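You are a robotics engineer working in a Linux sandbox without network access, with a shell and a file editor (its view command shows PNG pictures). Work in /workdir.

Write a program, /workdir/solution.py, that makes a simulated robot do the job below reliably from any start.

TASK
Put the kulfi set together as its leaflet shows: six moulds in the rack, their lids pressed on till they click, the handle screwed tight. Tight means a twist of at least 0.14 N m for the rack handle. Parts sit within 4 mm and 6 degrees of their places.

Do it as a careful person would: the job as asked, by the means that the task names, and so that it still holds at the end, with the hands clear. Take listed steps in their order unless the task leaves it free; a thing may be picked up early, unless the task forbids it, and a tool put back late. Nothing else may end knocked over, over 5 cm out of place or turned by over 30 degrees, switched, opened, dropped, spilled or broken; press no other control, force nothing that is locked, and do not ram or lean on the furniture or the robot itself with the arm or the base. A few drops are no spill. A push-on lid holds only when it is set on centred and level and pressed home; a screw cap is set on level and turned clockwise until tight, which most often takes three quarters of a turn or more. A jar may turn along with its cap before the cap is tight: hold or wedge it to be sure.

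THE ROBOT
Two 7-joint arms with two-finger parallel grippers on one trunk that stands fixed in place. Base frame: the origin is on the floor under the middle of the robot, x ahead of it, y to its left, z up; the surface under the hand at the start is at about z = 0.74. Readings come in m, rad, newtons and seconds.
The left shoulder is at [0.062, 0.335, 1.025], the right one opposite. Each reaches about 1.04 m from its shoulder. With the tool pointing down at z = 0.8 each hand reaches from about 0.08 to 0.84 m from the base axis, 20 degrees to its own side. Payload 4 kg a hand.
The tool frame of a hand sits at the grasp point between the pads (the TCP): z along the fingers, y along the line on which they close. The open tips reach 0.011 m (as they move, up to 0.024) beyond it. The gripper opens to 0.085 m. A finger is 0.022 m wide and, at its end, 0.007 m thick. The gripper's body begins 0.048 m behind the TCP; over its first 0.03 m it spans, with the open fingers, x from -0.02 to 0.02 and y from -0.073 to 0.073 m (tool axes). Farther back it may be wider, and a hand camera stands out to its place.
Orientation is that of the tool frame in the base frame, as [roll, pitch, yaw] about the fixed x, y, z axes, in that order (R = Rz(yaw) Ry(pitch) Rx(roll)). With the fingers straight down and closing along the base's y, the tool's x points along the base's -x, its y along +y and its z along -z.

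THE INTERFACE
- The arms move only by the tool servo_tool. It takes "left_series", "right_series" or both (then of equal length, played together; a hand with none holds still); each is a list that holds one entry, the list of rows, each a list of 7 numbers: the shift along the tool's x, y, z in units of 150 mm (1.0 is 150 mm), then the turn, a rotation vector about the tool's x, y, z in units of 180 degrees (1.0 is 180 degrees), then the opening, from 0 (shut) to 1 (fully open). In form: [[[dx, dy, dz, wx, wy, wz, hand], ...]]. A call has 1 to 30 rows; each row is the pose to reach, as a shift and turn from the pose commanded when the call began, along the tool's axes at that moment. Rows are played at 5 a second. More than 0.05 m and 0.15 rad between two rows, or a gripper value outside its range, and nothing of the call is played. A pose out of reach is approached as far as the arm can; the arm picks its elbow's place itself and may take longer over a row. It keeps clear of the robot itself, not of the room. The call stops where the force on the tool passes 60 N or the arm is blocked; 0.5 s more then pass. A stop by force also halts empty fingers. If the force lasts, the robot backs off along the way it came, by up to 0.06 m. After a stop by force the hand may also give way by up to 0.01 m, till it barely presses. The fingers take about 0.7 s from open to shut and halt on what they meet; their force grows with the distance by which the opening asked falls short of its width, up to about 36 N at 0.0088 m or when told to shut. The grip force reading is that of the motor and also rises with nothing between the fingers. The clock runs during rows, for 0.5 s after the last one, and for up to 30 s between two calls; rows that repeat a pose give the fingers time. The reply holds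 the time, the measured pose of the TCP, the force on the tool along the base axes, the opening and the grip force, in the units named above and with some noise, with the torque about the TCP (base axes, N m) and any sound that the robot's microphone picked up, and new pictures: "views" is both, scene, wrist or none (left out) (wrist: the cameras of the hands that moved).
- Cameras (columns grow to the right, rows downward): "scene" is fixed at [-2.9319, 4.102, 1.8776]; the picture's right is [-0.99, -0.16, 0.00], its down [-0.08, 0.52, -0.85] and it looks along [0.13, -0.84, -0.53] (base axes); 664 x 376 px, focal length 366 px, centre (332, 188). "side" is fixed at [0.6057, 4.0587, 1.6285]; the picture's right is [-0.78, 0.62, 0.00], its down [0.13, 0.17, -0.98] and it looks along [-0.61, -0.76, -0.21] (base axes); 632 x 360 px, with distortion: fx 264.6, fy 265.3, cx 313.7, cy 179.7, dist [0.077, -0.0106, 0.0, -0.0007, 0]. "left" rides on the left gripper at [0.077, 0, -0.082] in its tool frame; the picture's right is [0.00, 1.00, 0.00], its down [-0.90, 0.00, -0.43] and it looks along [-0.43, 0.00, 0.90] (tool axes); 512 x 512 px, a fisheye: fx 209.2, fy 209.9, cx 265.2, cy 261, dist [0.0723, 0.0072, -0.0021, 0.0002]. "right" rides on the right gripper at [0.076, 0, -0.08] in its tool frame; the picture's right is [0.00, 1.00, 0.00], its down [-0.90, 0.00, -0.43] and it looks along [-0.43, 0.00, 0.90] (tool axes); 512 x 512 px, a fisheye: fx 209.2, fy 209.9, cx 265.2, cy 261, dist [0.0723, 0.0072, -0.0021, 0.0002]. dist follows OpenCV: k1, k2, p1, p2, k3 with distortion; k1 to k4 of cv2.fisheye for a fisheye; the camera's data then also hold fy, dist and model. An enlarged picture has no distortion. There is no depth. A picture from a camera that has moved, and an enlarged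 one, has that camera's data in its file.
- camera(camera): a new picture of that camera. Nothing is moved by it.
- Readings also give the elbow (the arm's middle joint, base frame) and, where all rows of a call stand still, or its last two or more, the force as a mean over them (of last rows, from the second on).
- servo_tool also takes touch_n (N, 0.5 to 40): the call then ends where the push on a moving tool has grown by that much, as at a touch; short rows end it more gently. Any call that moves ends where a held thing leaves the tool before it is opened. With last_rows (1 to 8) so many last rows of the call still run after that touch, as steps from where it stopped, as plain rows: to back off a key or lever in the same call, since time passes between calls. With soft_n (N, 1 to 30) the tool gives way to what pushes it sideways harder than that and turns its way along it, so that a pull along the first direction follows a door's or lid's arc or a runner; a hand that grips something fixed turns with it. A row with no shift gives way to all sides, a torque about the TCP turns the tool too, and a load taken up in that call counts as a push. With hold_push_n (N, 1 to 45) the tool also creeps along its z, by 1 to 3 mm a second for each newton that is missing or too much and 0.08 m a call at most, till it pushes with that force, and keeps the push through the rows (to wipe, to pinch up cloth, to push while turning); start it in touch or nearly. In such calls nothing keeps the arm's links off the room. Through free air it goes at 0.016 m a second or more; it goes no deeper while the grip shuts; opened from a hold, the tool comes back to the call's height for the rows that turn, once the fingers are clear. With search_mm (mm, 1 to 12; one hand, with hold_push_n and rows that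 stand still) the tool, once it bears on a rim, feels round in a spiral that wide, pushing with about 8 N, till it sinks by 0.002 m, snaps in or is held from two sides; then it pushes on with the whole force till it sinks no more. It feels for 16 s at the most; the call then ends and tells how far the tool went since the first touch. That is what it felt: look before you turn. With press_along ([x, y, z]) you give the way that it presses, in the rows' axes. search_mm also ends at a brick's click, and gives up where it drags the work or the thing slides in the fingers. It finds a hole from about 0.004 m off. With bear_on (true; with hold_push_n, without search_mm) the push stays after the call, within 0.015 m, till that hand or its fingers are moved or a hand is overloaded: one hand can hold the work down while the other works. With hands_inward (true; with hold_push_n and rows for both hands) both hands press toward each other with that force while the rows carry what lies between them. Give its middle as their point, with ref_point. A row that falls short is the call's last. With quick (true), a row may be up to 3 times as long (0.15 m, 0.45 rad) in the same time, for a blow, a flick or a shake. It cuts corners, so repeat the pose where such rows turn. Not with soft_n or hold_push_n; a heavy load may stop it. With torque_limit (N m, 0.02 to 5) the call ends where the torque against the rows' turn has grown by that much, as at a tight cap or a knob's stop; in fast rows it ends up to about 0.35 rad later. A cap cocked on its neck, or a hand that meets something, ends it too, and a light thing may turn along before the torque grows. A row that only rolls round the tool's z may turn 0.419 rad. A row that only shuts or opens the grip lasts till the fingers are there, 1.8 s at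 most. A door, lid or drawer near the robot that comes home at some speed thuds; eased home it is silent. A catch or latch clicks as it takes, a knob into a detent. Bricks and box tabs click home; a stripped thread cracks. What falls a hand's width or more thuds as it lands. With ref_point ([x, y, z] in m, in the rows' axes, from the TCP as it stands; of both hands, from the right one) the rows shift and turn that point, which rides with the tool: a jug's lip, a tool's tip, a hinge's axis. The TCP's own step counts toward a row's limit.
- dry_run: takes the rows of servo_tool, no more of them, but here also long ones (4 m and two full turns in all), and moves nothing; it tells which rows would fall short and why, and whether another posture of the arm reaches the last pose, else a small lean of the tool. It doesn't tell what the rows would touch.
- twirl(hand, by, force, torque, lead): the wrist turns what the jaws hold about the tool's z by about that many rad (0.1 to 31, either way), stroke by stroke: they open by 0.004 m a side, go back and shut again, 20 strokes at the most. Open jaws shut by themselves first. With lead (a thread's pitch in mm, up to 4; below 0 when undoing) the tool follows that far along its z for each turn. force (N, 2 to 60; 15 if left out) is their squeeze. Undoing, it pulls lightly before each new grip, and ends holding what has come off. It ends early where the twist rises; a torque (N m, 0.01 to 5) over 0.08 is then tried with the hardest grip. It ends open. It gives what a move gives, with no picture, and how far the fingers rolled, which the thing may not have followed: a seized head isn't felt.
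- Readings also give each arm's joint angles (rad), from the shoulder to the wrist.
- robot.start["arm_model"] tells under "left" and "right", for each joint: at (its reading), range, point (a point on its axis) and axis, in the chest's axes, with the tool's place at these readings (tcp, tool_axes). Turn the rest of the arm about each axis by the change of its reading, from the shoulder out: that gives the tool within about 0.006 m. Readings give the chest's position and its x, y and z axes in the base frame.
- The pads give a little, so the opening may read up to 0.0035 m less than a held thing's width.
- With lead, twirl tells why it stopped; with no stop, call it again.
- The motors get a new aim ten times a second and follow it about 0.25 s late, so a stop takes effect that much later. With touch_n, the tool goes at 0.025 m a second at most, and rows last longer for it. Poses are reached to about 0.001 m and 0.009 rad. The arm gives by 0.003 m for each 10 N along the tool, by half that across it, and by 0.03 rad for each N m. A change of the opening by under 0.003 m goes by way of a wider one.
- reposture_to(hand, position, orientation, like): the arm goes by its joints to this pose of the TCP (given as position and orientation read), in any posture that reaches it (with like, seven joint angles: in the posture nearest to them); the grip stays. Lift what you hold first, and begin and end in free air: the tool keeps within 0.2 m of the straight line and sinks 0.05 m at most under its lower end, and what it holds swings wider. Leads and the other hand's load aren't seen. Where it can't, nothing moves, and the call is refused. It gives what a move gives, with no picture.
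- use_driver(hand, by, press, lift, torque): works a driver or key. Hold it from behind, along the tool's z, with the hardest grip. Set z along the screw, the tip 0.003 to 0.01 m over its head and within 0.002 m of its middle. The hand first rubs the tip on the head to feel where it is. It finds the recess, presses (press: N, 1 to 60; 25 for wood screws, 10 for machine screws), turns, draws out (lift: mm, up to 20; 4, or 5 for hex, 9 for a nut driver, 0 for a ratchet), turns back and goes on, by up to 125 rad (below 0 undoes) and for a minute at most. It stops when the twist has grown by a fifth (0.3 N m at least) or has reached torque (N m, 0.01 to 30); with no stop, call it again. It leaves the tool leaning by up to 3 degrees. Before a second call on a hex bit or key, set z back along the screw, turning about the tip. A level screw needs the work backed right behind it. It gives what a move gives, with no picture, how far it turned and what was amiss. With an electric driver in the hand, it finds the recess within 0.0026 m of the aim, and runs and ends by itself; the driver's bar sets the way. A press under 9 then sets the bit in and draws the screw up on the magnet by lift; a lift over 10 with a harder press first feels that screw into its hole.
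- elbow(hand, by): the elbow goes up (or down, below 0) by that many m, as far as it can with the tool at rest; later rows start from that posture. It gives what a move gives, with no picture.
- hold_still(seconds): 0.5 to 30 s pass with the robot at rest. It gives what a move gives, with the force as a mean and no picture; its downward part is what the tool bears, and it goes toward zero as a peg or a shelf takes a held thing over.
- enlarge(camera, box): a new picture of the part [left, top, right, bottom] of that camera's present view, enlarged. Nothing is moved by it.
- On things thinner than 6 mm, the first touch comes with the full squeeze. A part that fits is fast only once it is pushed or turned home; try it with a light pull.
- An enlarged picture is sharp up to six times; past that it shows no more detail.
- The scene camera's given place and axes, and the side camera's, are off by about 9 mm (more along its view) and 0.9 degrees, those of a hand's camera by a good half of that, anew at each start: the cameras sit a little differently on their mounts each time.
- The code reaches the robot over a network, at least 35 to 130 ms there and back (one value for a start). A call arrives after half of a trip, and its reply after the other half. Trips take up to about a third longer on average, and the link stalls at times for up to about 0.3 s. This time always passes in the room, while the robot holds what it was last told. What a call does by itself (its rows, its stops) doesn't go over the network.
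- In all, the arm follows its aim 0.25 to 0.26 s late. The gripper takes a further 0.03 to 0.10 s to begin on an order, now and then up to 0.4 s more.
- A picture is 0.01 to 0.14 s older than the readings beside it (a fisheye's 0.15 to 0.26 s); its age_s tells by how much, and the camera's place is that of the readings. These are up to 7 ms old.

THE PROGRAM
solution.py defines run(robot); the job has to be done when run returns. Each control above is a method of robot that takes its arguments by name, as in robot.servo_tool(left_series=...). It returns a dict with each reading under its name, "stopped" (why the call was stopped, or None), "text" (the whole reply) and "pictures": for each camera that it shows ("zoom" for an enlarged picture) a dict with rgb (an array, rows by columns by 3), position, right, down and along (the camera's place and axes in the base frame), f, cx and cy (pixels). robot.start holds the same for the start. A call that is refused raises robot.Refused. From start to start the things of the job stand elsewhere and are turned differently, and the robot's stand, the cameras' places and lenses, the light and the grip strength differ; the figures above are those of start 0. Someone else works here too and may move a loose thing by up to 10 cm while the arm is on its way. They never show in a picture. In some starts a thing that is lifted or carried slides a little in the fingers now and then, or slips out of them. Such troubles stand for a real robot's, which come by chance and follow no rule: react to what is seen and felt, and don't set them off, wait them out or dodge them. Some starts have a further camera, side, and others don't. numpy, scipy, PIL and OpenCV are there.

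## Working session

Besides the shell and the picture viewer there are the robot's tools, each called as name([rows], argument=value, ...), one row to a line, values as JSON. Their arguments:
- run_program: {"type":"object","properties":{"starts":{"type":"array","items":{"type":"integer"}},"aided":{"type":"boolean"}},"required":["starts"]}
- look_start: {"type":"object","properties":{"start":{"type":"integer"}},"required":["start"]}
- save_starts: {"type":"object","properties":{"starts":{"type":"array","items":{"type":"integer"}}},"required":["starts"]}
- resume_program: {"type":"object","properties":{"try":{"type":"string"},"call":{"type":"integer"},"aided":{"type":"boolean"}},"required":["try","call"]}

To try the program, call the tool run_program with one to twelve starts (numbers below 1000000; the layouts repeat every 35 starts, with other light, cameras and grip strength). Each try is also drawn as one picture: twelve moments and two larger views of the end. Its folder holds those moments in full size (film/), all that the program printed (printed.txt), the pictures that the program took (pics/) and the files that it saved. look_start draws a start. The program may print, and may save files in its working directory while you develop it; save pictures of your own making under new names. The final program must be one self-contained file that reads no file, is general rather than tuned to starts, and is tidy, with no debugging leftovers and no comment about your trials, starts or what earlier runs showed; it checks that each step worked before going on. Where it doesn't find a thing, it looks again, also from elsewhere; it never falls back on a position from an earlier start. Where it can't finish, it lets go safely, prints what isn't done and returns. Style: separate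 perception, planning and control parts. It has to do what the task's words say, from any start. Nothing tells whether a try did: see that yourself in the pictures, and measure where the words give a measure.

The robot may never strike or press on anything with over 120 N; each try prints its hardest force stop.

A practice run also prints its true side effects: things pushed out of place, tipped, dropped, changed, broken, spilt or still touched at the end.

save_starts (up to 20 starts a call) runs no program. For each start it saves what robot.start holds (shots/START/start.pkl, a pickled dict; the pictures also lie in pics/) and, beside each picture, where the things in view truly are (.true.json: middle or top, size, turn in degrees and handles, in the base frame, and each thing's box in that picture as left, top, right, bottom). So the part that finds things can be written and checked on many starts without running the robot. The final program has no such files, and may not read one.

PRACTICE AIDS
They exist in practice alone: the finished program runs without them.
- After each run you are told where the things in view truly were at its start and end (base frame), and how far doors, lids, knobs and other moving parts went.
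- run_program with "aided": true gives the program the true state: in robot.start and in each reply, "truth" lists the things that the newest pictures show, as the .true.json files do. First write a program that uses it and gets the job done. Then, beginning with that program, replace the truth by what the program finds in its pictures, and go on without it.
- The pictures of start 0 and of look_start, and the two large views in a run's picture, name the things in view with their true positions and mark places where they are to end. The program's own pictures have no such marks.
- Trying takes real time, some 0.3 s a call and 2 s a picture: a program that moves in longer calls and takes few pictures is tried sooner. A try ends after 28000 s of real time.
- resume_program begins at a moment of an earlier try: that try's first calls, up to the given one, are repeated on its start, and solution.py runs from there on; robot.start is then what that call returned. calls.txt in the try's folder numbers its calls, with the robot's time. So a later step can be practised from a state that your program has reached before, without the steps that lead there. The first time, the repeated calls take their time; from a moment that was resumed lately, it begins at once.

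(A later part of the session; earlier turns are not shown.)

```bash
cd /workdir && cat src/30_plan.py
```

```text
# ======================================================================================
# Planning
# ======================================================================================

TRAVEL_FLOOR = TABLE + 0.11    # on its way, a hand and its load stay above all that stands on the table
CAMERA_IN_TOOL, SIGHT_IN_TOOL = np.array([0.077, 0, -0.082]), unit([-0.27, 0, 0.96])
MAST = np.array([0.02, 0.0, 0.09, 1.6])
NEAREST_LEAFLET, NEAREST_WALL = 0.80, -0.48    # assumed until they have been seen


class Kinematics:
    """An arm as the robot describes it. Postures come in rows of seven joint angles."""

    def __init__(self, model, chest):
        self.at, self.limits = np.array(model["at"]), np.array(model["range"])
        self.axes, self.points = unit(model["axis"]), np.array(model["point"]) + chest
        self.tool = Pose(np.array(model["tcp"]) + chest, Rotation.from_matrix(np.array(model["tool_axes"]).T).as_matrix())
        tcp, self.stretched, points, axes = (column[0] for column in self.forward(np.zeros((1, 7))))
        self.signs, self.shoulder = np.sign(axes.sum(1)), points[1]
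        self.upper_arm, self.forearm, self.hand = np.diff([*points[[1, 3, 5], 2], tcp[2]])

    def forward(self, q):
        """For each posture the tool's place and axes, and each joint's place and axis."""
        spins = turn(((q - self.at)[..., None] * self.axes).reshape(-1, 3)).reshape(-1, 7, 3, 3)
        R, shift = np.tile(np.eye(3), (len(q), 1, 1)), np.zeros((len(q), 3))
        points, axes = [], []
        for j in range(7):
            points.append(R @ self.points[j] + shift)
            axes.append(R @ self.axes[j])
            R = R @ spins[:, j]
            shift = points[-1] - R @ self.points[j]
        return R @ self.tool.p + shift, R @ self.tool.R, np.stack(points, 1), np.stack(axes, 1)

    def pose(self, posture):
        return Pose(*(column[0] for column in self.forward(posture[None])[:2]))

    def settle(self, q, pose):
        """The postures in which the robot's own servo would reach that nearby pose, and their misses."""
        for _ in range(4):
            p, R, points, axes = self.forward(q)
            J = np.concatenate([np.cross(axes, p[:, None] - points), axes], 2)
            miss = np.hstack([pose.p - p, Rotation.from_matrix(pose.R @ R.transpose(0, 2, 1)).as_rotvec()])
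            q = q + (J @ np.linalg.solve(J.transpose(0, 2, 1) @ J + 1e-5 * np.eye(6), miss[..., None]))[..., 0]
        return q, np.abs(miss).max(1)

    def reaches(self, pose):
        span = np.linalg.norm(pose.p - self.hand * pose.axis - self.shoulder)
        return 0.27 < span < self.upper_arm + self.forearm - 0.008

    def postures(self, pose):
        """Postures that come close to the pose, with the elbow swung to various sides."""
        def euler(M, sign):
            return np.stack([np.arctan2(sign * M[:, 1, 2], sign * M[:, 0, 2]), sign * np.arccos(M[:, 2, 2].clip(-1, 1)),
                             np.arctan2(sign * M[:, 2, 1], -sign * M[:, 2, 0])], 1)

        if not self.reaches(pose):
            return np.zeros((0, 7))
        line = pose.p - self.hand * pose.axis - self.shoulder
        span, swivels = np.linalg.norm(line), np.linspace(-1.25, 1.25, 10)
        lift = np.arccos((self.upper_arm ** 2 + span ** 2 - self.forearm ** 2) / (2 * self.upper_arm * span))
        upper = (np.sin(lift) * level(swivels) + np.cos(lift) * UP) @ axes_from(line, UP).T
        fore = unit(line - self.upper_arm * upper)
        hinge = unit(np.cross(upper, fore))
        shoulder = np.stack([np.cross(hinge, upper), hinge, upper], 2)
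        wrist = np.stack([np.cross(hinge, fore), hinge, fore], 1) @ pose.R @ self.stretched.T
        bend = np.arccos((upper * fore).sum(1))
        q = np.vstack([np.column_stack([euler(shoulder, 1), bend, euler(wrist, sign)]) for sign in (1, -1)]) * self.signs
        return q[self.slack(q) > 0.1]

    def slack(self, q):
        return np.minimum(q - self.limits[:, 0], self.limits[:, 1] - q).min(-1)

    def balls(self, q):
        """Balls that cover the arm from the shoulder to the gripper's base: their middles and radii."""
        p, R, points, _ = self.forward(q)
        knots = [points[:, 1], points[:, 3], points[:, 5], p - 0.19 * R[:, :, 2]]
        middles = [a + share * (b - a) for a, b, count in zip(knots, knots[1:], (7, 6, 3))
                   for share in np.arange(1, count + 1) / count]
        return np.stack(middles, 1), np.repeat([0.07, 0.08, 0.054, 0.06, 0.048], [6, 1, 5, 1, 3])

    def envelope(self, posture, width):
        """Balls (x, y, z, radius) that cover the whole arm with its hand."""
        middles, radii = self.balls(posture[None])
        groups = [(middles[0], radii), (self.shoulder - np.outer([0, 0.1, 0.2], UP), 0.07),
                  (self.pose(posture).place(hand_points(round(width, 3))[::2]), 0.003)]
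        return np.vstack([np.column_stack(np.broadcast_arrays(*points.T, radius)) for points, radius in groups])


@lru_cache
def hand_points(width):
    """Points on the surface of a hand that is open to that width, in the tool frame."""
    points = []
    for box in np.vstack([finger_boxes(width), WRIST_BOXES]):
        low, high = box[0::2], box[1::2]
        grid = np.array(list(product(*[np.linspace(a, b, int((b - a) / 0.014) + 2) for a, b in zip(low, high)])))
        points.append(grid[((grid == low) | (grid == high)).any(1)])
    return np.vstack(points)


class Space:
    """What an arm has to keep clear of: the things of the scene, the mast and some balls of the other arm."""

    def __init__(self, scene, balls, without=None):
        clutter = np.insert(scene.clutter, 2, 0.008, axis=1)
        self.posts = np.vstack([MAST, clutter, *[posts_of(part) for part in scene.parts() if part is not without]])
        self.wall = NEAREST_WALL if scene.wall is None else scene.wall - 0.004
        self.leaflet, self.balls = scene.leaflet, balls

    def gaps(self, points):
        """The distance of each point from the nearest thing above the table; negative inside of one."""
        flat = points.reshape(-1, 3)
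        low, high = flat.min(0), flat.max(0)
        x, y, z = self.leaflet.inverse().place(flat).T if self.leaflet else (flat - [NEAREST_LEAFLET, 0, TABLE]).T
        beside = np.abs(y) - (LEAFLET_WIDTH / 2 if self.leaflet else np.inf)
        gap = np.maximum.reduce([z * np.sin(LEAFLET_LEAN) - x * np.cos(LEAFLET_LEAN), beside, z - LEAFLET_HEIGHT])
        gap = np.minimum(gap, flat[:, 1] - self.wall)
        posts = self.posts[(np.linalg.norm(self.posts[:, :2] - self.posts[:, :2].clip(low[:2], high[:2]), axis=1)
                            < self.posts[:, 2] + 0.08) & (self.posts[:, 3] > low[2] - 0.08)]
        balls = self.balls[np.linalg.norm(self.balls[:, :3] - self.balls[:, :3].clip(low, high), axis=1)
                           < self.balls[:, 3] + 0.1]
        to_posts = np.maximum(cdist(flat[:, :2], posts[:, :2]) - posts[:, 2], flat[:, 2:] - posts[:, 3])
        to_balls = cdist(flat, balls[:, :3]) - balls[:, 3] - 0.02
        gap = np.column_stack([gap, to_posts, to_balls]).min(1)
        return gap.reshape(points.shape[:-1])


@dataclass(eq=False)
class Approach:
    """A way to bring the tool to a goal: by the joints to the hover, and from there in straight lines."""
    goal: Pose
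    hover: Pose
    cost: float
    posture: np.ndarray = None
    choice: object = None


class Planner:
    """Plans for one arm, from its present posture, with a hand that is open to some width and may carry a load."""

    def __init__(self, kinematics, posture, space, width, load=None):
        self.kinematics, self.posture, self.space = kinematics, posture, space
        self.hand = hand_points(round(width, 3))
        self.beyond_tips = self.hand[:, 2] < fingertip(width) - 0.005
        self.carried = np.vstack([self.hand, *load.pieces(12)]) if load else self.hand

    def hand_gap(self, tool):
        points = tool.place(self.hand)
        return self.space.gaps(points).min() if points[self.beyond_tips, 2].min() > TABLE + 0.001 else -1.0

    def arm_gaps(self, q):
        middles, radii = self.kinematics.balls(q)
        return (np.minimum(self.space.gaps(middles), middles[..., 2] - TABLE - 0.05) - radii).min(1)

    def strain(self, q):
        """How awkward postures are: far from here, twisted, near a limit or a stretched joint, or near a thing."""
        return (0.15 * np.abs(q - self.posture).max(1) + 0.04 * (q[:, 0::2] ** 2).sum(1)
                + 0.05 / self.kinematics.slack(q).clip(0.02) + (0.3 - np.abs(q[:, 5])).clip(0)
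                + 0.006 / self.arm_gaps(q).clip(0.0005))

    def raised(self, tool):
        return tool.shifted(UP * max(0, TRAVEL_FLOOR + 0.012 - tool.place(self.carried)[:, 2].min()))

    def follow(self, q, poses, margin=0.002):
        """The postures after straight moves through these poses, and which of them stay clear all the way."""
        good = np.ones(len(q), bool)
        for start, end in zip(poses, poses[1:]):
            count = int(max(np.linalg.norm(end.p - start.p) / 0.04, start.angle_to(end) / 0.2)) + 1
            for share in np.arange(1, count + 1) / count:
                pose = start.toward(end, share)
                q, miss = self.kinematics.settle(q, pose)
                good &= (miss < 0.001) & (self.kinematics.slack(q) > 0.06) & (self.arm_gaps(q) > 0)
                good &= self.hand_gap(pose) > margin
        return q, good

    def can_follow(self, posture, poses):
        return self.follow(posture[None], [self.kinematics.pose(posture), *poses], 0.0003)[1][0]

    def approaches(self, goals, stand_off=0.0):
        """The workable approaches to goals that come as (tool pose, cost, choice), the cheapest first."""
        drafts = []
        for goal, cost, choice in goals:
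            hover = self.raised(goal.shifted(-stand_off * goal.axis))
            if not (self.kinematics.reaches(goal) and self.kinematics.reaches(hover)):
                continue
            gap, q = self.hand_gap(goal), self.kinematics.postures(goal)
            if gap > 0.0025 and len(q):
                drafts.append(Approach(goal, hover, cost + 0.003 / gap + self.strain(q).min(), choice=choice))
        for draft in sorted(drafts, key=lambda draft: draft.cost):
            at_goal, _ = self.kinematics.settle(self.kinematics.postures(draft.goal), draft.goal)
            entry = draft.goal.shifted(0.03 * upward(draft.goal.R[:, 1]))
            at_hover, good = self.follow(at_goal, [draft.goal, entry, draft.hover])
            good &= (self.arm_gaps(at_goal) > 0.005) & (self.arm_gaps(at_hover) > 0.005)
            if good.any():
                yield replace(draft, posture=at_hover[good][(self.strain(at_goal) + self.strain(at_hover))[good].argmin()])

    def best(self, goals, stand_off=0.0):
        return next(self.approaches(goals, stand_off), None)

    def room(self, q):
        """How much more room than it needs for travelling the arm has in each posture."""
        p, R, _, _ = self.kinematics.forward(q)
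        points = p[:, None] + self.carried[::3] @ R.transpose(0, 2, 1)
        hand = np.minimum(self.space.gaps(points) - 0.012, points[..., 2] - TRAVEL_FLOOR).min(1)
        return np.minimum(hand, self.arm_gaps(q) - 0.005)

    def route(self, goal, random):
        """Postures that lead to that one, each in a straight line of the joints from the last, or None."""
        def line(a, b):
            return np.linspace(a, b, 3 + int(np.abs(b - a).sum() / 0.08))

        def length(way):
            return np.abs(np.diff([self.posture, *way], axis=0)).max(1).sum() + 0.4 * len(way)

        def legs(a, b):
            """The robot only keeps to the joints' line where the tool stays near its own straight line."""
            p = self.kinematics.forward(line(a, b))[0]
            stray = np.linalg.norm(p - np.linspace(p[0], p[-1], len(p)), axis=1).max()
            if stray < 0.12 and p[:, 2].min() > min(p[0, 2], p[-1, 2]) - 0.03:
                return [b]
            return legs(a, (a + b) / 2) + legs((a + b) / 2, b)

        ends = np.array([self.posture, goal])
        least = min(0, *(np.maximum(self.room(ends), [-1, -0.012]) - 0.001))
        lifted = [self.kinematics.settle(end[None], self.kinematics.pose(end).shifted([-0.02, 0, 0.06]))[0][0]
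                  for end in ends]
        vias = [ends.mean(0) + random.normal(0, spread, 7) for spread in np.linspace(0.1, 0.8, 150)]
        ways = [[*first, *middle, *last, goal] for first in ([], lifted[:1]) for last in ([], lifted[1:])
                for middle in [[], *[[via] for via in vias]]]
        verdicts = {}
        for way in sorted(ways, key=length):
            pairs = list(zip([self.posture, *way], way))
            for a, b in pairs:
                key = (a.tobytes(), b.tobytes())
                if key not in verdicts:
                    verdicts[key] = self.kinematics.slack(b) > 0.05 and self.room(line(a, b)).min() >= least
                if not verdicts[key]:
                    break
            else:
                return [leg for a, b in pairs for leg in legs(a, b)]
        return None


# ---------------------------------------------------------------- goals for the tool

def leaning(heading, lean, roll=0.0):
    """Tool axes with the fingers leaning from straight down toward that heading; unrolled, the camera is on top."""
    fingers = np.sin(lean) * level(heading) - np.cos(lean) * UP
    return axes_from(fingers, level(heading) + UP * np.sin(lean)) @ turn(roll * UP)


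def viewpoint(target, axes, distance):
    return Pose(target - axes @ (CAMERA_IN_TOOL + distance * SIGHT_IN_TOOL), axes)


def viewpoints(target, distance, slant_cost=3.0):
    """Goals from which the camera sees the target; those that look straight down cost least."""
    for heading, lean, roll in product(np.radians(range(-90, 91, 30)), np.radians([0, 15, 30, 45]), (-0.7, 0, 0.7)):
        axes = leaning(heading, lean, roll)
        yield viewpoint(target, axes, distance), slant_cost * (1 + (axes @ SIGHT_IN_TOOL)[2]), None


def varied_approaches(planner, target, count):
    """Approaches to views of the target that differ as much as can be in direction, roll and distance."""
    easy = [approach for distance in (0.23, 0.29)
            for approach, _ in zip(planner.approaches(viewpoints(target, distance, 0.5)), range(36))]
    chosen = sorted(easy, key=lambda approach: approach.cost)[:1]
    easy = [approach for approach in easy if np.abs(approach.posture - chosen[0].posture).max() < 1.7]
    while easy and len(chosen) < count:
        chosen.append(max(easy, key=lambda approach: min(
            approach.goal.angle_to(other.goal) + np.arccos(0.9999 * approach.goal.axis @ other.goal.axis)
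            + 3 * np.linalg.norm(approach.goal.p - other.goal.p) for other in chosen)))
    return chosen


@dataclass(frozen=True)
class Grasp:
    """How a kind of part is held. A slant is the angle between the fingers and the part's axis, seen from its top;
    with a negative one the hand is rolled over, so that its camera is below. Each slant comes with a cost."""
    height: float
    width: float
    stand_off: float
    slants: dict

    def opening(self, closing=EAST):
        """How far the fingers open; less where they close along a sloping line and so come nearer to the table."""
        return self.width + (0.02 if abs(closing[2]) < 0.1 else 0.0105)

    @property
    def ajar(self):
        return self.width + 0.009


GRASPS = {
    "mould": Grasp(0.076, 0.0337, 0.0, {48: 2, 56: 1.5, 64: 0, 72: 0, 80: 0.1, 90: 0.2, 100: 0.3, 110: 0.5, 120: 0.8, 132: 1.2,
                                        -56: 0.6, -72: 0.6, -90: 0.7, -105: 0.9, -120: 1.3}),
    "lid": Grasp(0.0075, 0.0426, 0.08, {0: 0, 10: 0, 20: 0.1, 28: 0.2, 36: 0.3, 45: 0.5, 132: 1,
                                        -15: 0.6, -30: 0.8, -45: 1, -132: 1.5}),
    "handle": Grasp(0.074, 0.0315, 0.10, {0: 0, 10: 0, 20: 0.1, 28: 0.2, 36: 0.3, 45: 0.5, 56: 0.8, 68: 1.2, 80: 1.5, 95: 2,
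                                          110: 2, 125: 2, -15: 0.6, -30: 0.8, -56: 1.3, -110: 2.5}),
}
PICK_STAND_OFF = 0.08
SPINS = np.radians(np.arange(0, 360, 15))
PRESSING_WIDTH = 0.01


def next_part(rack):
    """The name of the part that the leaflet calls for next, or None."""
    if "" in rack.holes:
        return "mould"
    for first, colour in enumerate(COLOURS):
        if "mould" in rack.holes[first::3]:
            return f"{colour} lid"
    return None if rack.handle else "handle"


def places_for(rack, part):
    """Where on the rack a part may go, as (place, cost, hole); far holes are filled first."""
    if part.kind == "handle":
        return [(rack.seat("handle"), 0, None)]
    free = "" if part.kind == "mould" else "mould"
    seats = [(rack.seat(part.kind, hole), hole) for hole, content in enumerate(rack.holes) if content == free]
    return [(seat, 8 * (rack.plate.pose.p[0] - seat.pose.p[0]), hole) for seat, hole in seats if seat.name == part.name]


def resting_places(space, part):
    """Free places near the robot where a part can be put down to be gripped anew, as (place, cost, None)."""
    spots = np.array(list(product(np.arange(0.38, 0.63, 0.02), np.arange(-0.30, 0.13, 0.02), [TABLE])))
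    gaps = np.linalg.norm(spots[:, None, :2] - space.posts[:, :2], axis=2) - space.posts[:, 2]
    costs = 0.1 / (gaps.min(1) - 0.045).clip(0.001, 0.06) + 2 * np.linalg.norm(spots[:, :2] - [0.5, -0.1], axis=1)
    for _ in range(4):
        (x, y, _), cost = spots[costs.argmin()], costs.min()
        costs[np.linalg.norm(spots[:, :2] - [x, y], axis=1) < 0.07] = np.inf
        if cost < 20 and part.kind != "mould":
            yield standing(part.kind, x, y, colour=part.colour), cost, None
        for swing in np.radians([-80, -40, 0, 40, 80]) if cost < 20 else []:
            yield lying(part.kind, x, y, np.pi + swing, part.colour), cost + 3 + 0.2 * abs(swing), None


def upward(closing):
    """The way up that leads between the fingers."""
    return unit(UP - closing * closing[2])


def grip_on(part, slant, closing):
    """The tool's pose for gripping the part along that line, and how far it is raised to keep off the table."""
    grasp = GRASPS[part.kind]
    axes = axes_from(part.pose.axis, np.cross(closing, part.pose.axis)) @ leaning(0.0, np.radians(slant))
    tool = Pose(part.along(grasp.height) - 0.013 * axes[:, 2], axes)
    tips = [[x, side * (width / 2 + 0.008), fingertip(width)]
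            for x, side, width in product((-0.011, 0.011), (-1, 1), (grasp.width, grasp.opening(closing)))]
    raised = max(0, TABLE + 0.0015 - tool.place(tips)[:, 2].min()) / upward(closing)[2]
    return tool.shifted(raised * upward(closing)), raised


def closing_lines(part):
    """The lines across a part along which the fingers may close."""
    if abs(part.pose.axis[2]) > 0.9:
        return level(SPINS)
    return level(np.radians([0, 10, 17, 24, -10, -17, -24])) @ axes_from(part.pose.axis, np.cross(part.pose.axis, UP)).T


def pick_goals(part, slant_costs):
    """Goals for gripping a part at some slants, given with their costs; the choice is (slant, closing line)."""
    for (slant, cost), closing, sign in product(slant_costs.items(), closing_lines(part), (1, -1)):
        if sign == 1 or abs(part.pose.axis[2]) < 0.9:
            tool, raised = grip_on(part, slant, sign * closing)
            if tool.axis[2] < -0.6:
                yield tool, cost + 3 * abs(closing[2]) + (raised / 0.009) ** 2, (slant, sign * closing)


def load_at(part, slant):
    """A part as it is held at that slant, in the tool frame."""
    upright = replace(part, pose=Pose(UP))
    return upright.moved(grip_on(upright, slant, NORTH)[0].inverse())


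def tool_for(load, place):
    """The tool's pose that brings a load, given in the tool frame, to a place."""
    return place.pose @ load.pose.inverse()


def place_goals(load, places):
    """Goals for places that come as (part, cost, choice); the load may be spun about its axis."""
    for (place, cost, choice), spin in product(places, SPINS):
        tool = tool_for(load, replace(place, pose=place.pose @ Pose(np.zeros(3), turn(spin * UP))))
        if tool.axis[2] < -0.1:
            yield tool, cost, choice


def corrected(goal, load, place):
    """The pose nearest to the goal that brings the load to the place."""
    axes = axes_from(place.pose.axis, goal.R @ load.pose.R[:, 0])
    return tool_for(load, replace(place, pose=Pose(place.pose.p, axes)))


def press_goals(lid):
    """Goals with the nearly shut fingertips just over the middle of a lid."""
    for heading, lean in product(SPINS, np.radians([0, 15, 30, 45, 55, 65])):
        axes = leaning(heading, lean)
        lowest = [-0.011 * np.sign(lean), 0, fingertip(PRESSING_WIDTH)]
        yield Pose(lid.along(LID_HEIGHT + 0.005) - axes @ lowest, axes), lean


def holding_goals(rack):
    """Goals from which a hand can hold the rack down by a lid and leave room round the handle."""
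    for hole in range(6):
        lid = rack.seat("lid", hole)
        inward = unit((rack.plate.pose.p - lid.pose.p) * [1, 1, 0])
        for tool, lean in press_goals(lid):
            if lean > 0.7 and tool.axis @ inward > 0.8 * np.sin(lean):
                yield tool, 3 * (1 - tool.axis @ inward), hole


def screwed(pose, handle, angle):
    """A pose carried along by the handle as that is screwed in by an angle."""
    return pose.turned(-angle * UP, handle.pose.p).shifted(-UP * THREAD_PITCH * angle / (2 * np.pi))


def plan_stroke(planner, handle):
    """The approach to the grip from which the handle can best be turned; its choice is (slant, closing, sweep)."""
    strokes = []
    for slant in (0, 8, 16, 24, 32, 40):
        for approach in planner.approaches(pick_goals(handle, {slant: 0}), GRASPS["handle"].stand_off):
            q, good = planner.follow(approach.posture[None], [approach.hover, approach.goal])
            sweep = 0
            while good[0] and sweep < 3.1:
                q, good = planner.follow(q, [screwed(approach.goal, handle, sweep + more) for more in (0, 0.2)])
                good &= planner.strain(q) < planner.strain(approach.posture[None]) + 1.0
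                sweep += 0.2 * good[0]
            if sweep > 0.7:
                strokes.append(replace(approach, choice=(*approach.choice, sweep - 0.2), cost=approach.cost + 5 / sweep))
        if any(stroke.choice[2] > 2.3 for stroke in strokes):
            break
    return min(strokes, key=lambda stroke: stroke.cost, default=None)
```

```bash
cd /workdir && cat src/40_arm.py src/50_job.py
```

```text
# ======================================================================================
# Control
# ======================================================================================

class Mishap(Exception):
    """A step didn't go as planned."""


class Arm:
    """One arm with its readings, its camera and its load, a part given in the tool frame."""

    def __init__(self, robot, hand):
        self.robot, self.hand = robot, hand
        self.kinematics = Kinematics(robot.start["arm_model"][hand], np.array(robot.start["chest position"]))
        self.mount, self.load, self.opening = np.zeros(6), None, 1.0
        self.read(robot.start)
        self.lens = robot.start["pictures"][hand]
        self.first_view = View(self.lens, self.mount, self.tool, self.width)
        self.camera, self.table = self.tool.inverse() @ self.first_view.camera, self.first_view.table

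    def read(self, reply):
        def reading(name):
            return np.array(reply[f"{self.hand}_{name}"])

        self.tool = Pose(reading("position"), Rotation.from_euler("xyz", reading("orientation")).as_matrix())
        self.posture, self.width = reading("joint angles"), float(reading("grip_width"))
        self.force, self.torque = reading("wrist_force"), reading("wrist_torque")

    def call(self, control, **arguments):
        try:
            reply = getattr(self.robot, control)(**arguments)
        except self.robot.Refused as refusal:
            raise Mishap(f"{control} was refused: {refusal}") from None
        if f"{self.hand}_position" in reply:
            self.read(reply)
        if self.load and self.width < 0.6 * GRASPS[self.load.kind].width:
            lost, self.load = self.load, None
            raise Mishap(f"the {lost.name} slipped out of the {self.hand} hand")
        return reply

    def play(self, poses, **options):
        """Moves the tool through these poses, five of them a second."""
        steps = [self.tool.inverse() @ pose for pose in poses]
        rows = [[*map(float, step.p / 0.15), *map(float, Rotation.from_matrix(step.R).as_rotvec() / np.pi), self.opening]
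                for step in steps]
        return self.call("servo_tool", **{f"{self.hand}_series": [rows]}, views="none", **options)

    def glide(self, goal, step=0.025, **options):
        """Moves the tool straight to the goal and lets it come to rest."""
        count = min(29, int(max(np.linalg.norm(goal.p - self.tool.p) / step, self.tool.angle_to(goal) / 0.12)) + 1)
        return self.play([self.tool.toward(goal, k / count) for k in [*range(1, count + 1), count]], **options)

    def reach(self, goal):
        """Glides to a goal that should be free."""
        if self.glide(goal, touch_n=7)["stopped"] and np.linalg.norm(goal.p - self.tool.p) > 0.002:
            raise Mishap(f"the {self.hand} hand met something on its way")

    def set_fingers(self, width):
        self.opening = float(min(1, width / 0.085))
        return self.play([self.tool] * 2)

    def grip(self, part):
        """Shuts the fingers on a part and checks that it is between them."""
        self.set_fingers(0)
        if abs(self.width - GRASPS[part.kind].width) > 0.004:
            found = self.width
            self.set_fingers(GRASPS[part.kind].opening())
            raise Mishap(f"the {self.hand} fingers shut to {found:.3f} m, which doesn't fit the {part.name}")

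    def release(self):
        ajar, self.load = GRASPS[self.load.kind].ajar, None
        self.set_fingers(ajar)

    def held(self):
        """The load, in the base frame."""
        return self.load.moved(self.tool)

    def swing(self, posture):
        """Moves the joints straight to a posture."""
        pose = self.kinematics.pose(posture)
        reply = self.call("reposture_to", hand=self.hand, position=pose.p.tolist(),
                          orientation=Rotation.from_matrix(pose.R).as_euler("xyz").tolist(), like=posture.tolist())
        if reply["stopped"] or np.linalg.norm(pose.p - self.tool.p) > 0.02:
            raise Mishap(f"the {self.hand} arm was stopped on its way: {reply['stopped']}")

    def look(self, target=None, radius=None):
        """A new view: the whole picture, or an enlargement of what lies within that radius of the target."""
        if target is None:
            picture = self.call("camera", camera=self.hand)["pictures"][self.hand]
        else:
            local = (self.tool @ self.camera).inverse().place(target)
            half = np.clip(self.lens["f"] * np.arctan(radius / np.linalg.norm(local)), 40, 150)
            middle = project(self.lens, local).clip(half, self.lens["rgb"].shape[0] - 1 - half)
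            box = [int(edge) for edge in (*(middle - half), *(middle + half))]
            picture = self.call("enlarge", camera=self.hand, box=box)["pictures"]["zoom"]
        return View(picture, self.mount, self.tool, self.width, None if target is None else self.table, self.load)


PARKED = {"right": np.array([0, -0.15, 0, 1.9, 0, 1.3, 0]), "left": np.array([0.3, -0.15, 0, 1.9, 0, 1.3, 0])}
SURVEY_SPOTS = {"right": [(0.44, -0.36), (0.76, -0.36), (0.76, -0.12)],
                "left": [(0.44, -0.12), (0.42, 0.12), (0.74, 0.12)]}
TIGHT, TWIST = 0.14, 0.22    # the least twist on the handle, and the one aimed at, in N m


class Job:
    """The two arms, what they know of the scene, and the steps of the leaflet."""

    def __init__(self, robot):
        self.arms = [Arm(robot, hand) for hand in HANDS]
        self.scene = Scene()
        self.calibrated = set()
        self.surveys, self.just_surveyed, self.twist = 0, False, 0.0
        self.random = np.random.default_rng(0)

    # ------------------------------------------------------------ getting about

    def other(self, arm):
        return self.arms[1 - self.arms.index(arm)]

    def planner(self, arm, width=None, load=None, without=None, alone=True):
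        """A planner for the arm; alone, it takes the other arm to be parked."""
        other = self.other(arm)
        balls = other.kinematics.envelope(PARKED[other.hand] if alone else other.posture, other.width)
        return Planner(arm.kinematics, arm.posture, Space(self.scene, balls, without),
                       arm.width if width is None else width, load or arm.load)

    def rise(self, arm):
        above = self.planner(arm).raised(arm.tool)
        if above.p[2] > arm.tool.p[2] + 0.01:
            arm.glide(above)

    def travel(self, arm, posture):
        self.rise(arm)
        route = self.planner(arm, alone=False).route(posture, self.random)
        if route is None:
            raise Mishap(f"the {arm.hand} arm has no free way")
        for leg in route:
            arm.swing(leg)

    def park(self, arm):
        if np.abs(arm.posture - PARKED[arm.hand]).max() > 0.1:
            self.travel(arm, PARKED[arm.hand])

    def go(self, arm, approach, alone=True):
        """Brings the arm to the approach's hover; alone, with the other arm out of its way."""
        if approach is None:
            raise Mishap(f"the {arm.hand} arm can't get where it is needed")
        if alone:
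            self.park(self.other(arm))
        self.travel(arm, approach.posture)
        arm.call("hold_still", seconds=0.5)

    def descend(self, arm, planner, goal, offset):
        """Brings the tool to that offset from a goal, provided that the way on to the goal is free."""
        above = goal.shifted(offset)
        if not planner.can_follow(arm.posture, [above, goal]):
            raise Mishap(f"the way down isn't free for the {arm.hand} hand")
        arm.reach(above)

    # ------------------------------------------------------------ looking

    def overview(self):
        """Whole pictures from above all parts of the table, each time from other places."""
        views, stray = [], min(self.surveys, 1) * 0.04
        self.surveys += 1
        for arm in sorted(self.arms, key=lambda arm: -np.abs(arm.posture - PARKED[arm.hand]).max()):
            for spot in SURVEY_SPOTS[arm.hand] + self.random.uniform(-stray, stray, (3, 2)):
                approach = self.planner(arm).best(viewpoints(np.array([*spot, TABLE]), 0.31, slant_cost=8))
                if approach:
                    self.go(arm, approach)
                    views.append(arm.look())
        return views

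    def locate_rack(self, views):
        rack = find_rack(views, self.scene.rack or Rack(standing("rack", 0, 0, np.pi / 2)))
        self.scene.rack = rack or self.scene.rack
        return rack is not None

    def calibrate(self, arm):
        """Measures how the arm's camera sits on its mount, from several views of the bare rack."""
        if not self.locate_rack([arm.look()] if self.surveys else [each.first_view for each in self.arms]):
            if not self.locate_rack(self.overview()):
                raise Mishap("the rack isn't to be seen")
        middle, views = self.scene.rack.plate.along(PLATE_HEIGHT), []
        for approach in varied_approaches(self.planner(arm), middle, 4):
            self.go(arm, approach)
            views.append(arm.look(middle, 0.115))
        mount, plate, support = calibrate(views, self.scene.rack.plate)
        print("   mount", arm.hand, mount * 1000, plate.pose.p, support)  # dev
        if support < 0.5:
            self.surveys += 1
            raise Mishap(f"the {arm.hand} camera's views of the rack don't agree")
        arm.mount, self.scene.rack = mount, Rack(plate)
        self.calibrated.add(arm)

    def survey(self):
        """Finds all things anew."""
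        scene, views = self.scene, self.overview()
        scene.wall = find_wall(views) or scene.wall or NEAREST_WALL
        scene.leaflet = find_leaflet(views) or scene.leaflet
        if not self.locate_rack(views):
            raise Mishap("the rack isn't to be seen")
        scene.loose = find_loose(views, scene, [arm.load for arm in self.arms if arm.load])
        scene.clutter = find_clutter(views, scene)
        print("   survey", scene.wall, scene.rack.plate.pose.p, [(p.name, p.middle.round(3).tolist()) for p in scene.loose], len(scene.clutter))  # dev
        self.just_surveyed = True

    def check_surroundings(self, arm, spot):
        """Makes sure that no loose thing near the spot has been moved since the survey."""
        near = [part for part in self.scene.loose if np.linalg.norm(part.middle - spot) < 0.2]
        if self.just_surveyed:
            return
        view = arm.look()
        for part in near:
            covers = [other for other in self.scene.parts() if other is not part]
            if len(outline(view, [part], covers)[0]) > 0.8 * len(strung(hull_of(view, part.pieces(48)[0]), 0.002)[0]):
                support = fit([view], [part], [0.004, 0.004, 0, 0, 0, 0], covers=covers)[1]
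                print("      near", part.name, round(support, 2))  # dev
                if support < 0.3:
                    raise Mishap(f"the {part.name} is no longer where it was")
        if np.linalg.norm(self.scene.rack.plate.pose.p - spot) < 0.28:
            support = refit_rack([view], self.scene.rack, 0.003)[1]
            print("      near rack", round(support, 2))  # dev
            if 0 < support < 0.3:
                raise Mishap("the rack is no longer where it was")

    def measure_rack(self, arm):
        view = arm.look(self.scene.rack.plate.along(0.07), 0.11)
        rack, support = refit_rack([view], self.scene.rack, 0.004)
        print("   rack", round(support, 2), ((rack.plate.pose.p - self.scene.rack.plate.pose.p) * 1000).round(1), np.degrees(rack.plate.pose.angle_to(self.scene.rack.plate.pose)).round(1))  # dev
        if support < SEEN:
            raise Mishap("the rack is no longer where it was")
        self.scene.rack = rack

    def measure_seat(self, arm, kind, hole):
        """The mould or lid in a hole as it really sits."""
        view = arm.look(self.scene.rack.seat("mould", hole).along(MOULD_LENGTH), 0.035)
        part, support = refit_seat(view, self.scene.rack, kind, hole)
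        print("   seat", kind, hole, round(support, 2), ((part.along(0.08 if kind == "mould" else 0) - self.scene.rack.seat(kind, hole).along(0.08 if kind == "mould" else 0)) * 1000).round(1))  # dev
        if support < SEEN:
            raise Mishap(f"no {kind} is to be seen in its hole")
        return part

    def measure_load(self, arm):
        load = refit_load(arm.look(arm.held().middle, 0.03 if arm.load.kind == "lid" else 0.05))
        if load is None:
            raise Mishap(f"the {arm.load.name} can't be made out in the {arm.hand} hand")
        arm.load = load

    # ------------------------------------------------------------ fetching

    def plan_place(self, arm, load):
        grasp = GRASPS[load.kind]
        return self.planner(arm, grasp.ajar, load).best(place_goals(load, places_for(self.scene.rack, load)), grasp.stand_off)

    def plan_pick(self, name):
        """The arm, the part of that name and the approach that serve best; a grip that also does for placing is best."""
        parts, options = [part for part in self.scene.loose if part.name == name], []
        for arm in self.arms if parts else []:
            grasp = GRASPS[parts[0].kind]
            places = {slant: self.plan_place(arm, load_at(parts[0], slant)) for slant in grasp.slants}
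            costs = {slant: min(place.cost, 4) if place else 4 for slant, place in places.items()}
            for part in parts:
                planner = self.planner(arm, grasp.opening(), without=part)
                options.append((arm, part, planner.best(pick_goals(part, costs), PICK_STAND_OFF)))
        options = [option for option in options if option[2]]
        if not options:
            raise Mishap(f"no {name} is within reach" if parts else f"no {name} is to be seen")
        return min(options, key=lambda option: option[2].cost)

    def pick(self, arm, part, approach):
        slant, closing = approach.choice
        print(f"{arm.hand} picks {part.name} at", part.middle.round(3), "slant", slant, "tilt", np.degrees(np.arcsin(closing[2])).round(), "cost", round(approach.cost, 2))  # dev
        self.rise(arm)
        arm.set_fingers(GRASPS[part.kind].opening(closing))
        self.go(arm, approach)
        self.check_surroundings(arm, part.middle)
        covers = [other for other in self.scene.parts() if other is not part]
        seen, support = refit([arm.look(part.middle, 0.06)], part, 0.008, covers)
        print("   part", round(support, 2), ((seen.middle - part.middle) * 1000).round(1))  # dev
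        if support < SEEN:
            raise Mishap(f"the {part.name} is no longer where it was")
        closing = seen.pose.R @ part.pose.R.T @ closing
        goal, _ = grip_on(seen, slant, closing)
        self.descend(arm, self.planner(arm, without=part), goal, 0.04 * upward(closing))
        arm.reach(goal)
        arm.grip(part)
        self.scene.loose.remove(part)
        arm.load = seen.moved(goal.inverse())
        self.just_surveyed = False
        arm.glide(goal.shifted(0.04 * upward(closing)))
        arm.glide(self.planner(arm).raised(approach.hover))

    def put_down(self, arm):
        """Lays the load on a free spot, from where it can be gripped in a better way."""
        planner = self.planner(arm, GRASPS[arm.load.kind].ajar)
        goals = place_goals(arm.load, resting_places(planner.space, arm.load))
        approach = planner.best(((tool.shifted(0.003 * UP), cost + 8 * abs(tool.R[2, 1]) - tool.axis[2], choice)
                                 for tool, cost, choice in goals if tool.axis[2] < -0.6), PICK_STAND_OFF)
        self.go(arm, approach)
        print("   put down at", approach.goal.p.round(3), round(approach.cost, 2))  # dev
        self.check_surroundings(arm, approach.goal.p)
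        self.descend(arm, planner, approach.goal, 0.02 * UP)
        arm.glide(approach.goal.shifted(-0.004 * UP), step=0.002, touch_n=1.5)
        self.scene.loose.append(arm.load.moved(approach.goal.shifted(-0.003 * UP)))
        self.withdraw(arm, approach.hover)

    # ------------------------------------------------------------ putting together

    def line_up(self, arm, approach):
        """Brings the load just over its place on the rack. Returns the place and the tool's goal."""
        kind = arm.load.kind
        self.go(arm, approach)
        self.measure_rack(arm)
        hole = approach.choice
        place = self.scene.rack.seat(kind, hole)
        if kind == "lid":
            mould = self.measure_seat(arm, "mould", hole)
            place = replace(place, pose=Pose(mould.along(LID_SEAT - MOULD_SEAT) * [1, 1, 0] + place.pose.p * UP, place.pose.R))
        self.measure_load(arm)
        goal = corrected(approach.goal, arm.load, place)
        self.descend(arm, self.planner(arm), goal, (0.065 if kind == "mould" else 0.016) * UP)
        return hole, place, goal, approach.hover

    def withdraw(self, arm, hover):
        arm.release()
        arm.glide(arm.tool.shifted(0.03 * upward(arm.tool.R[:, 1])))
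        arm.glide(hover)

    def put_mould(self, arm, approach):
        hole, place, goal, hover = self.line_up(arm, approach)
        reply = arm.glide(goal.shifted(0.002 * UP), touch_n=4)
        print("   in", reply["stopped"], ((arm.tool.p - goal.p) * 1000).round(1), arm.force)  # dev
        if arm.tool.p[2] > goal.p[2] + 0.025:
            raise Mishap("the mould didn't go into its hole")
        self.scene.rack = self.scene.rack.filled(hole, "mould")
        self.withdraw(arm, hover)
        self.measure_seat(arm, "mould", hole)

    def put_lid(self, arm, approach):
        hole, place, goal, hover = self.line_up(arm, approach)
        for force in (12, 8):
            reply = arm.glide(goal.shifted(-0.004 * UP), step=0.002, touch_n=force)
            print("   press", reply["stopped"], ((arm.tool.p - goal.p) * 1000).round(1), arm.force, "snap" in reply["text"])  # dev
            if "snap" in reply["text"]:
                break
        else:
            raise Mishap(f"the {place.name} didn't click")
        self.scene.rack = self.scene.rack.filled(hole, "lid")
        self.withdraw(arm, hover)
        self.measure_seat(arm, "lid", hole)

    def put_handle(self, arm, approach):
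        _, place, goal, hover = self.line_up(arm, approach)
        reply = arm.glide(goal.shifted(-0.003 * UP), step=0.002, touch_n=3)
        print("   stud", reply["stopped"], ((arm.tool.p - goal.p) * 1000).round(1), arm.force, reply["text"][-200:])  # dev
        if arm.tool.p[2] > goal.p[2] + 0.0025:
            raise Mishap("the handle didn't go onto its stud")
        self.scene.rack = replace(self.scene.rack, handle=place)
        self.withdraw(arm, hover)

    def hold_rack(self, arm):
        """Holds the rack down by one of its lids."""
        self.rise(arm)
        arm.set_fingers(PRESSING_WIDTH)
        approach = self.planner(arm).best(holding_goals(self.scene.rack), 0.06)
        self.go(arm, approach)
        before = self.scene.rack.plate.pose
        self.measure_rack(arm)
        goal = self.scene.rack.plate.pose @ before.inverse() @ approach.goal
        self.descend(arm, self.planner(arm), goal, 0.01 * UP)
        arm.glide(goal.shifted(-0.01 * UP), step=0.002, touch_n=3)
        reply = arm.play([arm.tool] * 8, hold_push_n=12, bear_on=True, press_along=(-UP @ arm.tool.R).tolist())
        print("   hold", reply["text"])  # dev

    def screw(self):
        arm, holder = self.arms
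        self.hold_rack(holder)
        grasp, handle = GRASPS["handle"], self.scene.rack.handle
        self.rise(arm)
        arm.set_fingers(grasp.ajar)
        approach = plan_stroke(self.planner(arm, without=handle, alone=False), handle)
        self.go(arm, approach, alone=False)
        slant, closing, sweep = approach.choice
        print("   stroke", approach.choice)  # dev
        self.measure_rack(arm)
        handle = self.scene.rack.handle
        start, _ = grip_on(handle, slant, closing)
        self.descend(arm, self.planner(arm, without=handle, alone=False), start, 0.03 * UP)
        arm.reach(start)
        turned = 0
        while turned < 50:
            arm.grip(handle)
            start = arm.tool
            count = int(sweep / 0.13) + 1
            reply = arm.play([screwed(start, handle, angle) for angle in np.linspace(0, sweep, count + 1)[1:]], torque_limit=0.1)
            angle = arm.tool.angle_to(start)
            turned += angle
            print("   turn", round(angle, 2), round(turned, 1), reply["stopped"], arm.force, arm.torque, arm.tool.p)  # dev
            if reply["stopped"]:
                print(reply["text"])
                break
            arm.set_fingers(grasp.ajar)
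            end = arm.tool
            arm.play([end.turned(back * UP, handle.pose.p) for back in np.linspace(0, angle, count + 1)[1:]])
        self.twist = 1

    def work(self):
        self.scene.wall = self.scene.wall or find_wall([arm.first_view for arm in self.arms])
        for arm in self.arms:
            if arm not in self.calibrated:
                self.calibrate(arm)
        self.survey()
        while name := next_part(self.scene.rack):
            arm = next((arm for arm in self.arms if arm.load), None)
            if arm is None:
                arm, part, approach = self.plan_pick(name)
                self.pick(arm, part, approach)
            self.measure_load(arm)
            approach = self.plan_place(arm, arm.load) if arm.load.name == name else None
            if approach is None:
                self.put_down(arm)
            else:
                {"mould": self.put_mould, "lid": self.put_lid, "handle": self.put_handle}[arm.load.kind](arm, approach)
        self.screw()


def run(robot):
    job = Job(robot)
    for _ in range(4):
        try:
            job.work()
            break
        except Mishap as mishap:
            print("Mishap:", mishap)
```

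```bash
cd /workdir && cat dev/wrap.py dev/lib.py dev/sub.py dev/f1.py dev/f4.py mk.sh; ls runs | tail -30; ls shots
```

```text
# ---- development only
_run = run
def run(robot):
    import pickle, time
    np.set_printoptions(precision=4, suppress=True, linewidth=170)
    log = []
    def pack(r):
        r = dict(r)
        if r.get('pictures'):
            r['pictures'] = {k: dict(p, rgb=cv2.imencode('.png', p['rgb'])[1].tobytes()) for k, p in r['pictures'].items() if k not in ('scene', 'side')}
        return r
    class Proxy:
        start, Refused = robot.start, robot.Refused
        def __getattr__(self, name):
            def call(**a):
                try: r = getattr(robot, name)(**a)
                except robot.Refused as e:
                    log.append((name, a, str(e))); raise
                pics = r.get('pictures') or {}
                pic = pics.get('zoom') or pics.get(a.get('camera')); keep.append(pic)
                log.append((name, a, pack(r), id(pic))); return r
            return call
    def spy(name):
        f = globals()[name]
        def plain(x):
            if isinstance(x, View): return ('view', next(i for i in range(len(log) - 1, -1, -1) if log[i][3:] == (id(x.picture),)) if x.picture.get('rgb') is not None and any(l[3:] == (id(x.picture),) for l in log) else 0, x.mount, x.table, plain(x.load), x.tool.p, x.tool.R, x.width)
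            if isinstance(x, Part): return ('part', x.kind, x.pose.p, x.pose.R, x.colour)
            if isinstance(x, Rack): return ('rack', plain(x.plate), x.holes, plain(x.handle))
            if isinstance(x, Scene): return ('scene', x.wall, x.leaflet and (x.leaflet.p, x.leaflet.R), plain(x.rack), plain(x.loose), x.clutter)
            if isinstance(x, (list, tuple)): return [plain(y) for y in x]
            return x
        def g(*a):
            before = plain(a); r = f(*a); log.append(('spy', name, (before, plain(r)))); return r
        globals()[name] = g
    keep = []
    for name in ('refit', 'refit_load', 'refit_rack', 'refit_seat', 'find_rack', 'find_loose', 'calibrate'): spy(name)
    log.append(('start', {}, pack(robot.start)))
    t0 = time.time(); c0 = time.process_time()
    try: _run(Proxy())
    finally:
        pickle.dump(log, open('log.pkl', 'wb')); print('real %.0f s, cpu %.0f s' % (time.time() - t0, time.process_time() - c0))
import glob,pickle,sys,json,time,os
import numpy as np
np.set_printoptions(precision=4,suppress=True,linewidth=170)
sys.path.insert(0,'/workdir/dev')
from sheet import sheet
for _f in sorted(glob.glob('/workdir/src/*.py')):
    exec(compile(open(_f).read(),_f,'exec'))
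def mkview(r,hand,mount=np.zeros(6),key=None):
    pics=r['pictures']; pic=pics[key] if key else pics.get('zoom') or pics[hand]
    return View(pic,np.asarray(mount),Pose(np.array(r[hand+'_position']),Rotation.from_euler('xyz',r[hand+'_orientation']).as_matrix()),r[hand+'_grip_width'])
def draw(v,P,col=(0,0,255),im=None,k=1,text=None):
    if im is None: im=cv2.resize(v.picture['rgb'][...,::-1],None,fx=k,fy=k,interpolation=cv2.INTER_CUBIC).copy()
    for u in (v.project(P)+.5)*k-.5:
        if np.all(np.abs(u)<5000): cv2.circle(im,(int(u[0]*16),int(u[1]*16)),12,col,-1,cv2.LINE_AA,4)
    if text: cv2.putText(im,text,(4,16),0,0.55,(0,255,255),1,cv2.LINE_AA)
    return im
def truth_of(s):
    T={}
    for f in glob.glob(f'/workdir/shots/{s}/pics/*.true.json'):
        for t in json.load(open(f))['things']: T[(t['name'],tuple(t['centre']))]=t
    return list(T.values())
def start_views(s):
    st=pickle.load(open(f'/workdir/shots/{s}/start.pkl','rb')); return [mkview(st,h) for h in HANDS]
def load_log(d):
    import glob
    d=d if os.path.isdir(d) else glob.glob(f'/workdir/runs/{d}')[0]
    L=pickle.load(open(d+'/log.pkl','rb'))
    L=[l[:3] for l in L]; last={}
    for n,a,r in L:
        if isinstance(r,dict):
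            for k,v in last.items(): r.setdefault(k,v)
            last={k:v for k,v in r.items() if k.startswith(('left_','right_'))}
    for n,a,r in L:
        if isinstance(r,dict):
            for p in (r.get('pictures') or {}).values(): p['rgb']=cv2.imdecode(np.frombuffer(p['rgb'],np.uint8),1)
    return L
def load_survey(d):
    V,M,w=pickle.load(open(glob.glob(f'/workdir/runs/{d}')[0]+'/survey.pkl','rb'))
    L=load_log(d); hands=[a['camera'] for n,a,r in L if n=='camera'][-len(V):]
    return [View(p,M[HANDS.index(h)],Pose(tp,tR),wd) for (p,tp,tR,wd),h in zip(V,hands)],w
def spies(L,name):
    def back(x):
        if isinstance(x,tuple) and x and isinstance(x[0],str):
            if x[0]=='view':
                n,a,r=L[x[1]]; pics=r['pictures']; pic=pics.get('zoom') or pics[a.get('camera') or min(HANDS,key=lambda h:np.linalg.norm(np.array(r[h+'_position'])-x[5]))]
                v=View(pic,x[2],Pose(x[5],x[6]),x[7],x[3],back(x[4])); v.index=x[1]; return v
            if x[0]=='part': return Part(x[1],Pose(x[2],x[3]),x[4])
            if x[0]=='rack': return Rack(back(x[1]),x[2],back(x[3]))
            if x[0]=='scene': return Scene(x[1],x[2] and Pose(*x[2]),back(x[3]),back(x[4]),x[5])
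        if isinstance(x,list): return [back(y) for y in x]
        return x
    return [(back(r[0]),back(r[1])) for n,a,r in L if n=='spy' and a==name]
def mosaic(ims,cols=4,size=400,out='dev/a.png'):
    ims=[cv2.resize(i,(size,size),interpolation=cv2.INTER_AREA) for i in ims]
    ims+=[np.zeros_like(ims[0])]*(-len(ims)%cols)
    cv2.imwrite('/workdir/'+out,np.vstack([np.hstack(ims[i:i+cols]) for i in range(0,len(ims),cols)]))
def sub(path, pairs):
    s=open(path).read()
    for a,b in pairs:
        if isinstance(a,tuple):
            i=s.index(a[0]); j=s.index(a[1],i) if a[1] else len(s); s=s[:i]+b+s[j:]
        else:
            assert a in s,a
            s=s.replace(a,b)
    open(path,'w').write(s)
"""offline dry run of the planning with perfect perception"""
from fake import *
import lib
def true_scene(n):
    T=truth_of(n); sc=Scene()
    V=start_views(n); sc.wall=find_wall(V)
    seen=set()
    for t in T:
        c=t['centre']; nm=t['name']
        if nm=='kulfi rack': sc.rack=Rack(standing('rack',c[0],c[1],np.pi/2+wrap(6*np.radians(t['yaw'])-3*np.pi)/6))
        elif nm=='kulfi mould':
            sc.loose.append(lying('mould',c[0],c[1],np.radians(t['yaw']-90)))
        elif nm.endswith('mould lid'): sc.loose.append(standing('lid',c[0],c[1],colour=nm.split()[0]))
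        elif 'handle' in nm and 'rack' in nm: sc.loose.append(standing('handle',c[0],c[1]))
        elif nm=='kulfi leaflet': sc.leaflet=Pose(np.array([*c[:2],TABLE]),turn(np.radians(t['yaw']+90)*UP))@Pose(np.array([-0.098,0,0]))
    if sc.leaflet is None: sc.leaflet=Pose(np.array([max([0.8,sc.rack.plate.pose.p[0]+0.15]+[p.middle[0]+(0.075 if p.kind=='mould' else 0.05) for p in sc.loose if abs(p.middle[1]+0.15)<0.24]),-0.15,TABLE]))
    if 'handle' in missing(sc,[]): sc.loose.append(standing('handle',0.4,0.2))
    return sc
class Dry(Job):
    def check_surroundings(s,*a): pass
    def measure_rack(s,*a): pass
    def measure_load(s,*a): pass
    def measure_seat(s,arm,kind,hole): return s.scene.rack.seat(kind,hole)
    def calibrate(s,arm): pass
    def survey(s): pass
lib.refit=lambda views,part,reach,covers=(): (part,1.0)
_grip=Arm.grip
def grip(s,part): s.robot.thing=GRASPS[part.kind].width; _grip(s,part)
Arm.grip=grip
_glide=Arm.glide
def glide(s,goal,**k):
    if k.get('touch_n')==12: goal=goal.shifted(0.004*UP)
    r=_glide(s,goal,**k); r['text']='snap'; return r
Arm.glide=glide
if __name__=='__main__':
  for n in map(int,sys.argv[1:]):
    R=Fake(n); j=Dry(R); j.scene=true_scene(n); t=time.time()
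    print('== start',n,j.scene.rack.plate.pose.p,missing(j.scene,[]))
    try: j.work()
    except Mishap as m: print('MISHAP',m)
    print('sim %.0f s, calls %d, cpu %.0f'%(R.t,R.n,time.time()-t))
from f1 import *
for n in map(int,sys.argv[1:]):
    R=Fake(n); j=Dry(R); j.scene=true_scene(n); t=time.time()
    j.scene.loose=[]; j.scene.rack=replace(j.scene.rack,holes=('lid',)*6,handle=j.scene.rack.seat('handle'))
    print('== start',n,j.scene.rack.plate.pose.p)
    try: j.work()
    except Mishap as m: print('MISHAP',m)
    print('holder axis',j.arms[1].tool.axis,'sim %.0f s, calls %d, cpu %.0f'%(R.t,R.n,time.time()-t))
#!/bin/bash
# development build: sources plus the logging wrapper
cat src/*.py dev/wrap.py > solution.py && python -m py_compile solution.py && wc -l solution.py
003_start0
004_start0
004_start1
004_start4
004_start8
005_start2
006_start2
007_start2
008_start2
009_start2
010_start2
011_start2
012_start0
012_start1
012_start10
012_start12
012_start19
012_start3
012_start7
012_start8
013_start1
013_start10
013_start4
013_start7
0
1
10
11
12
13
14
15
16
17
18
19
2
3
4
5
6
7
8
9
```

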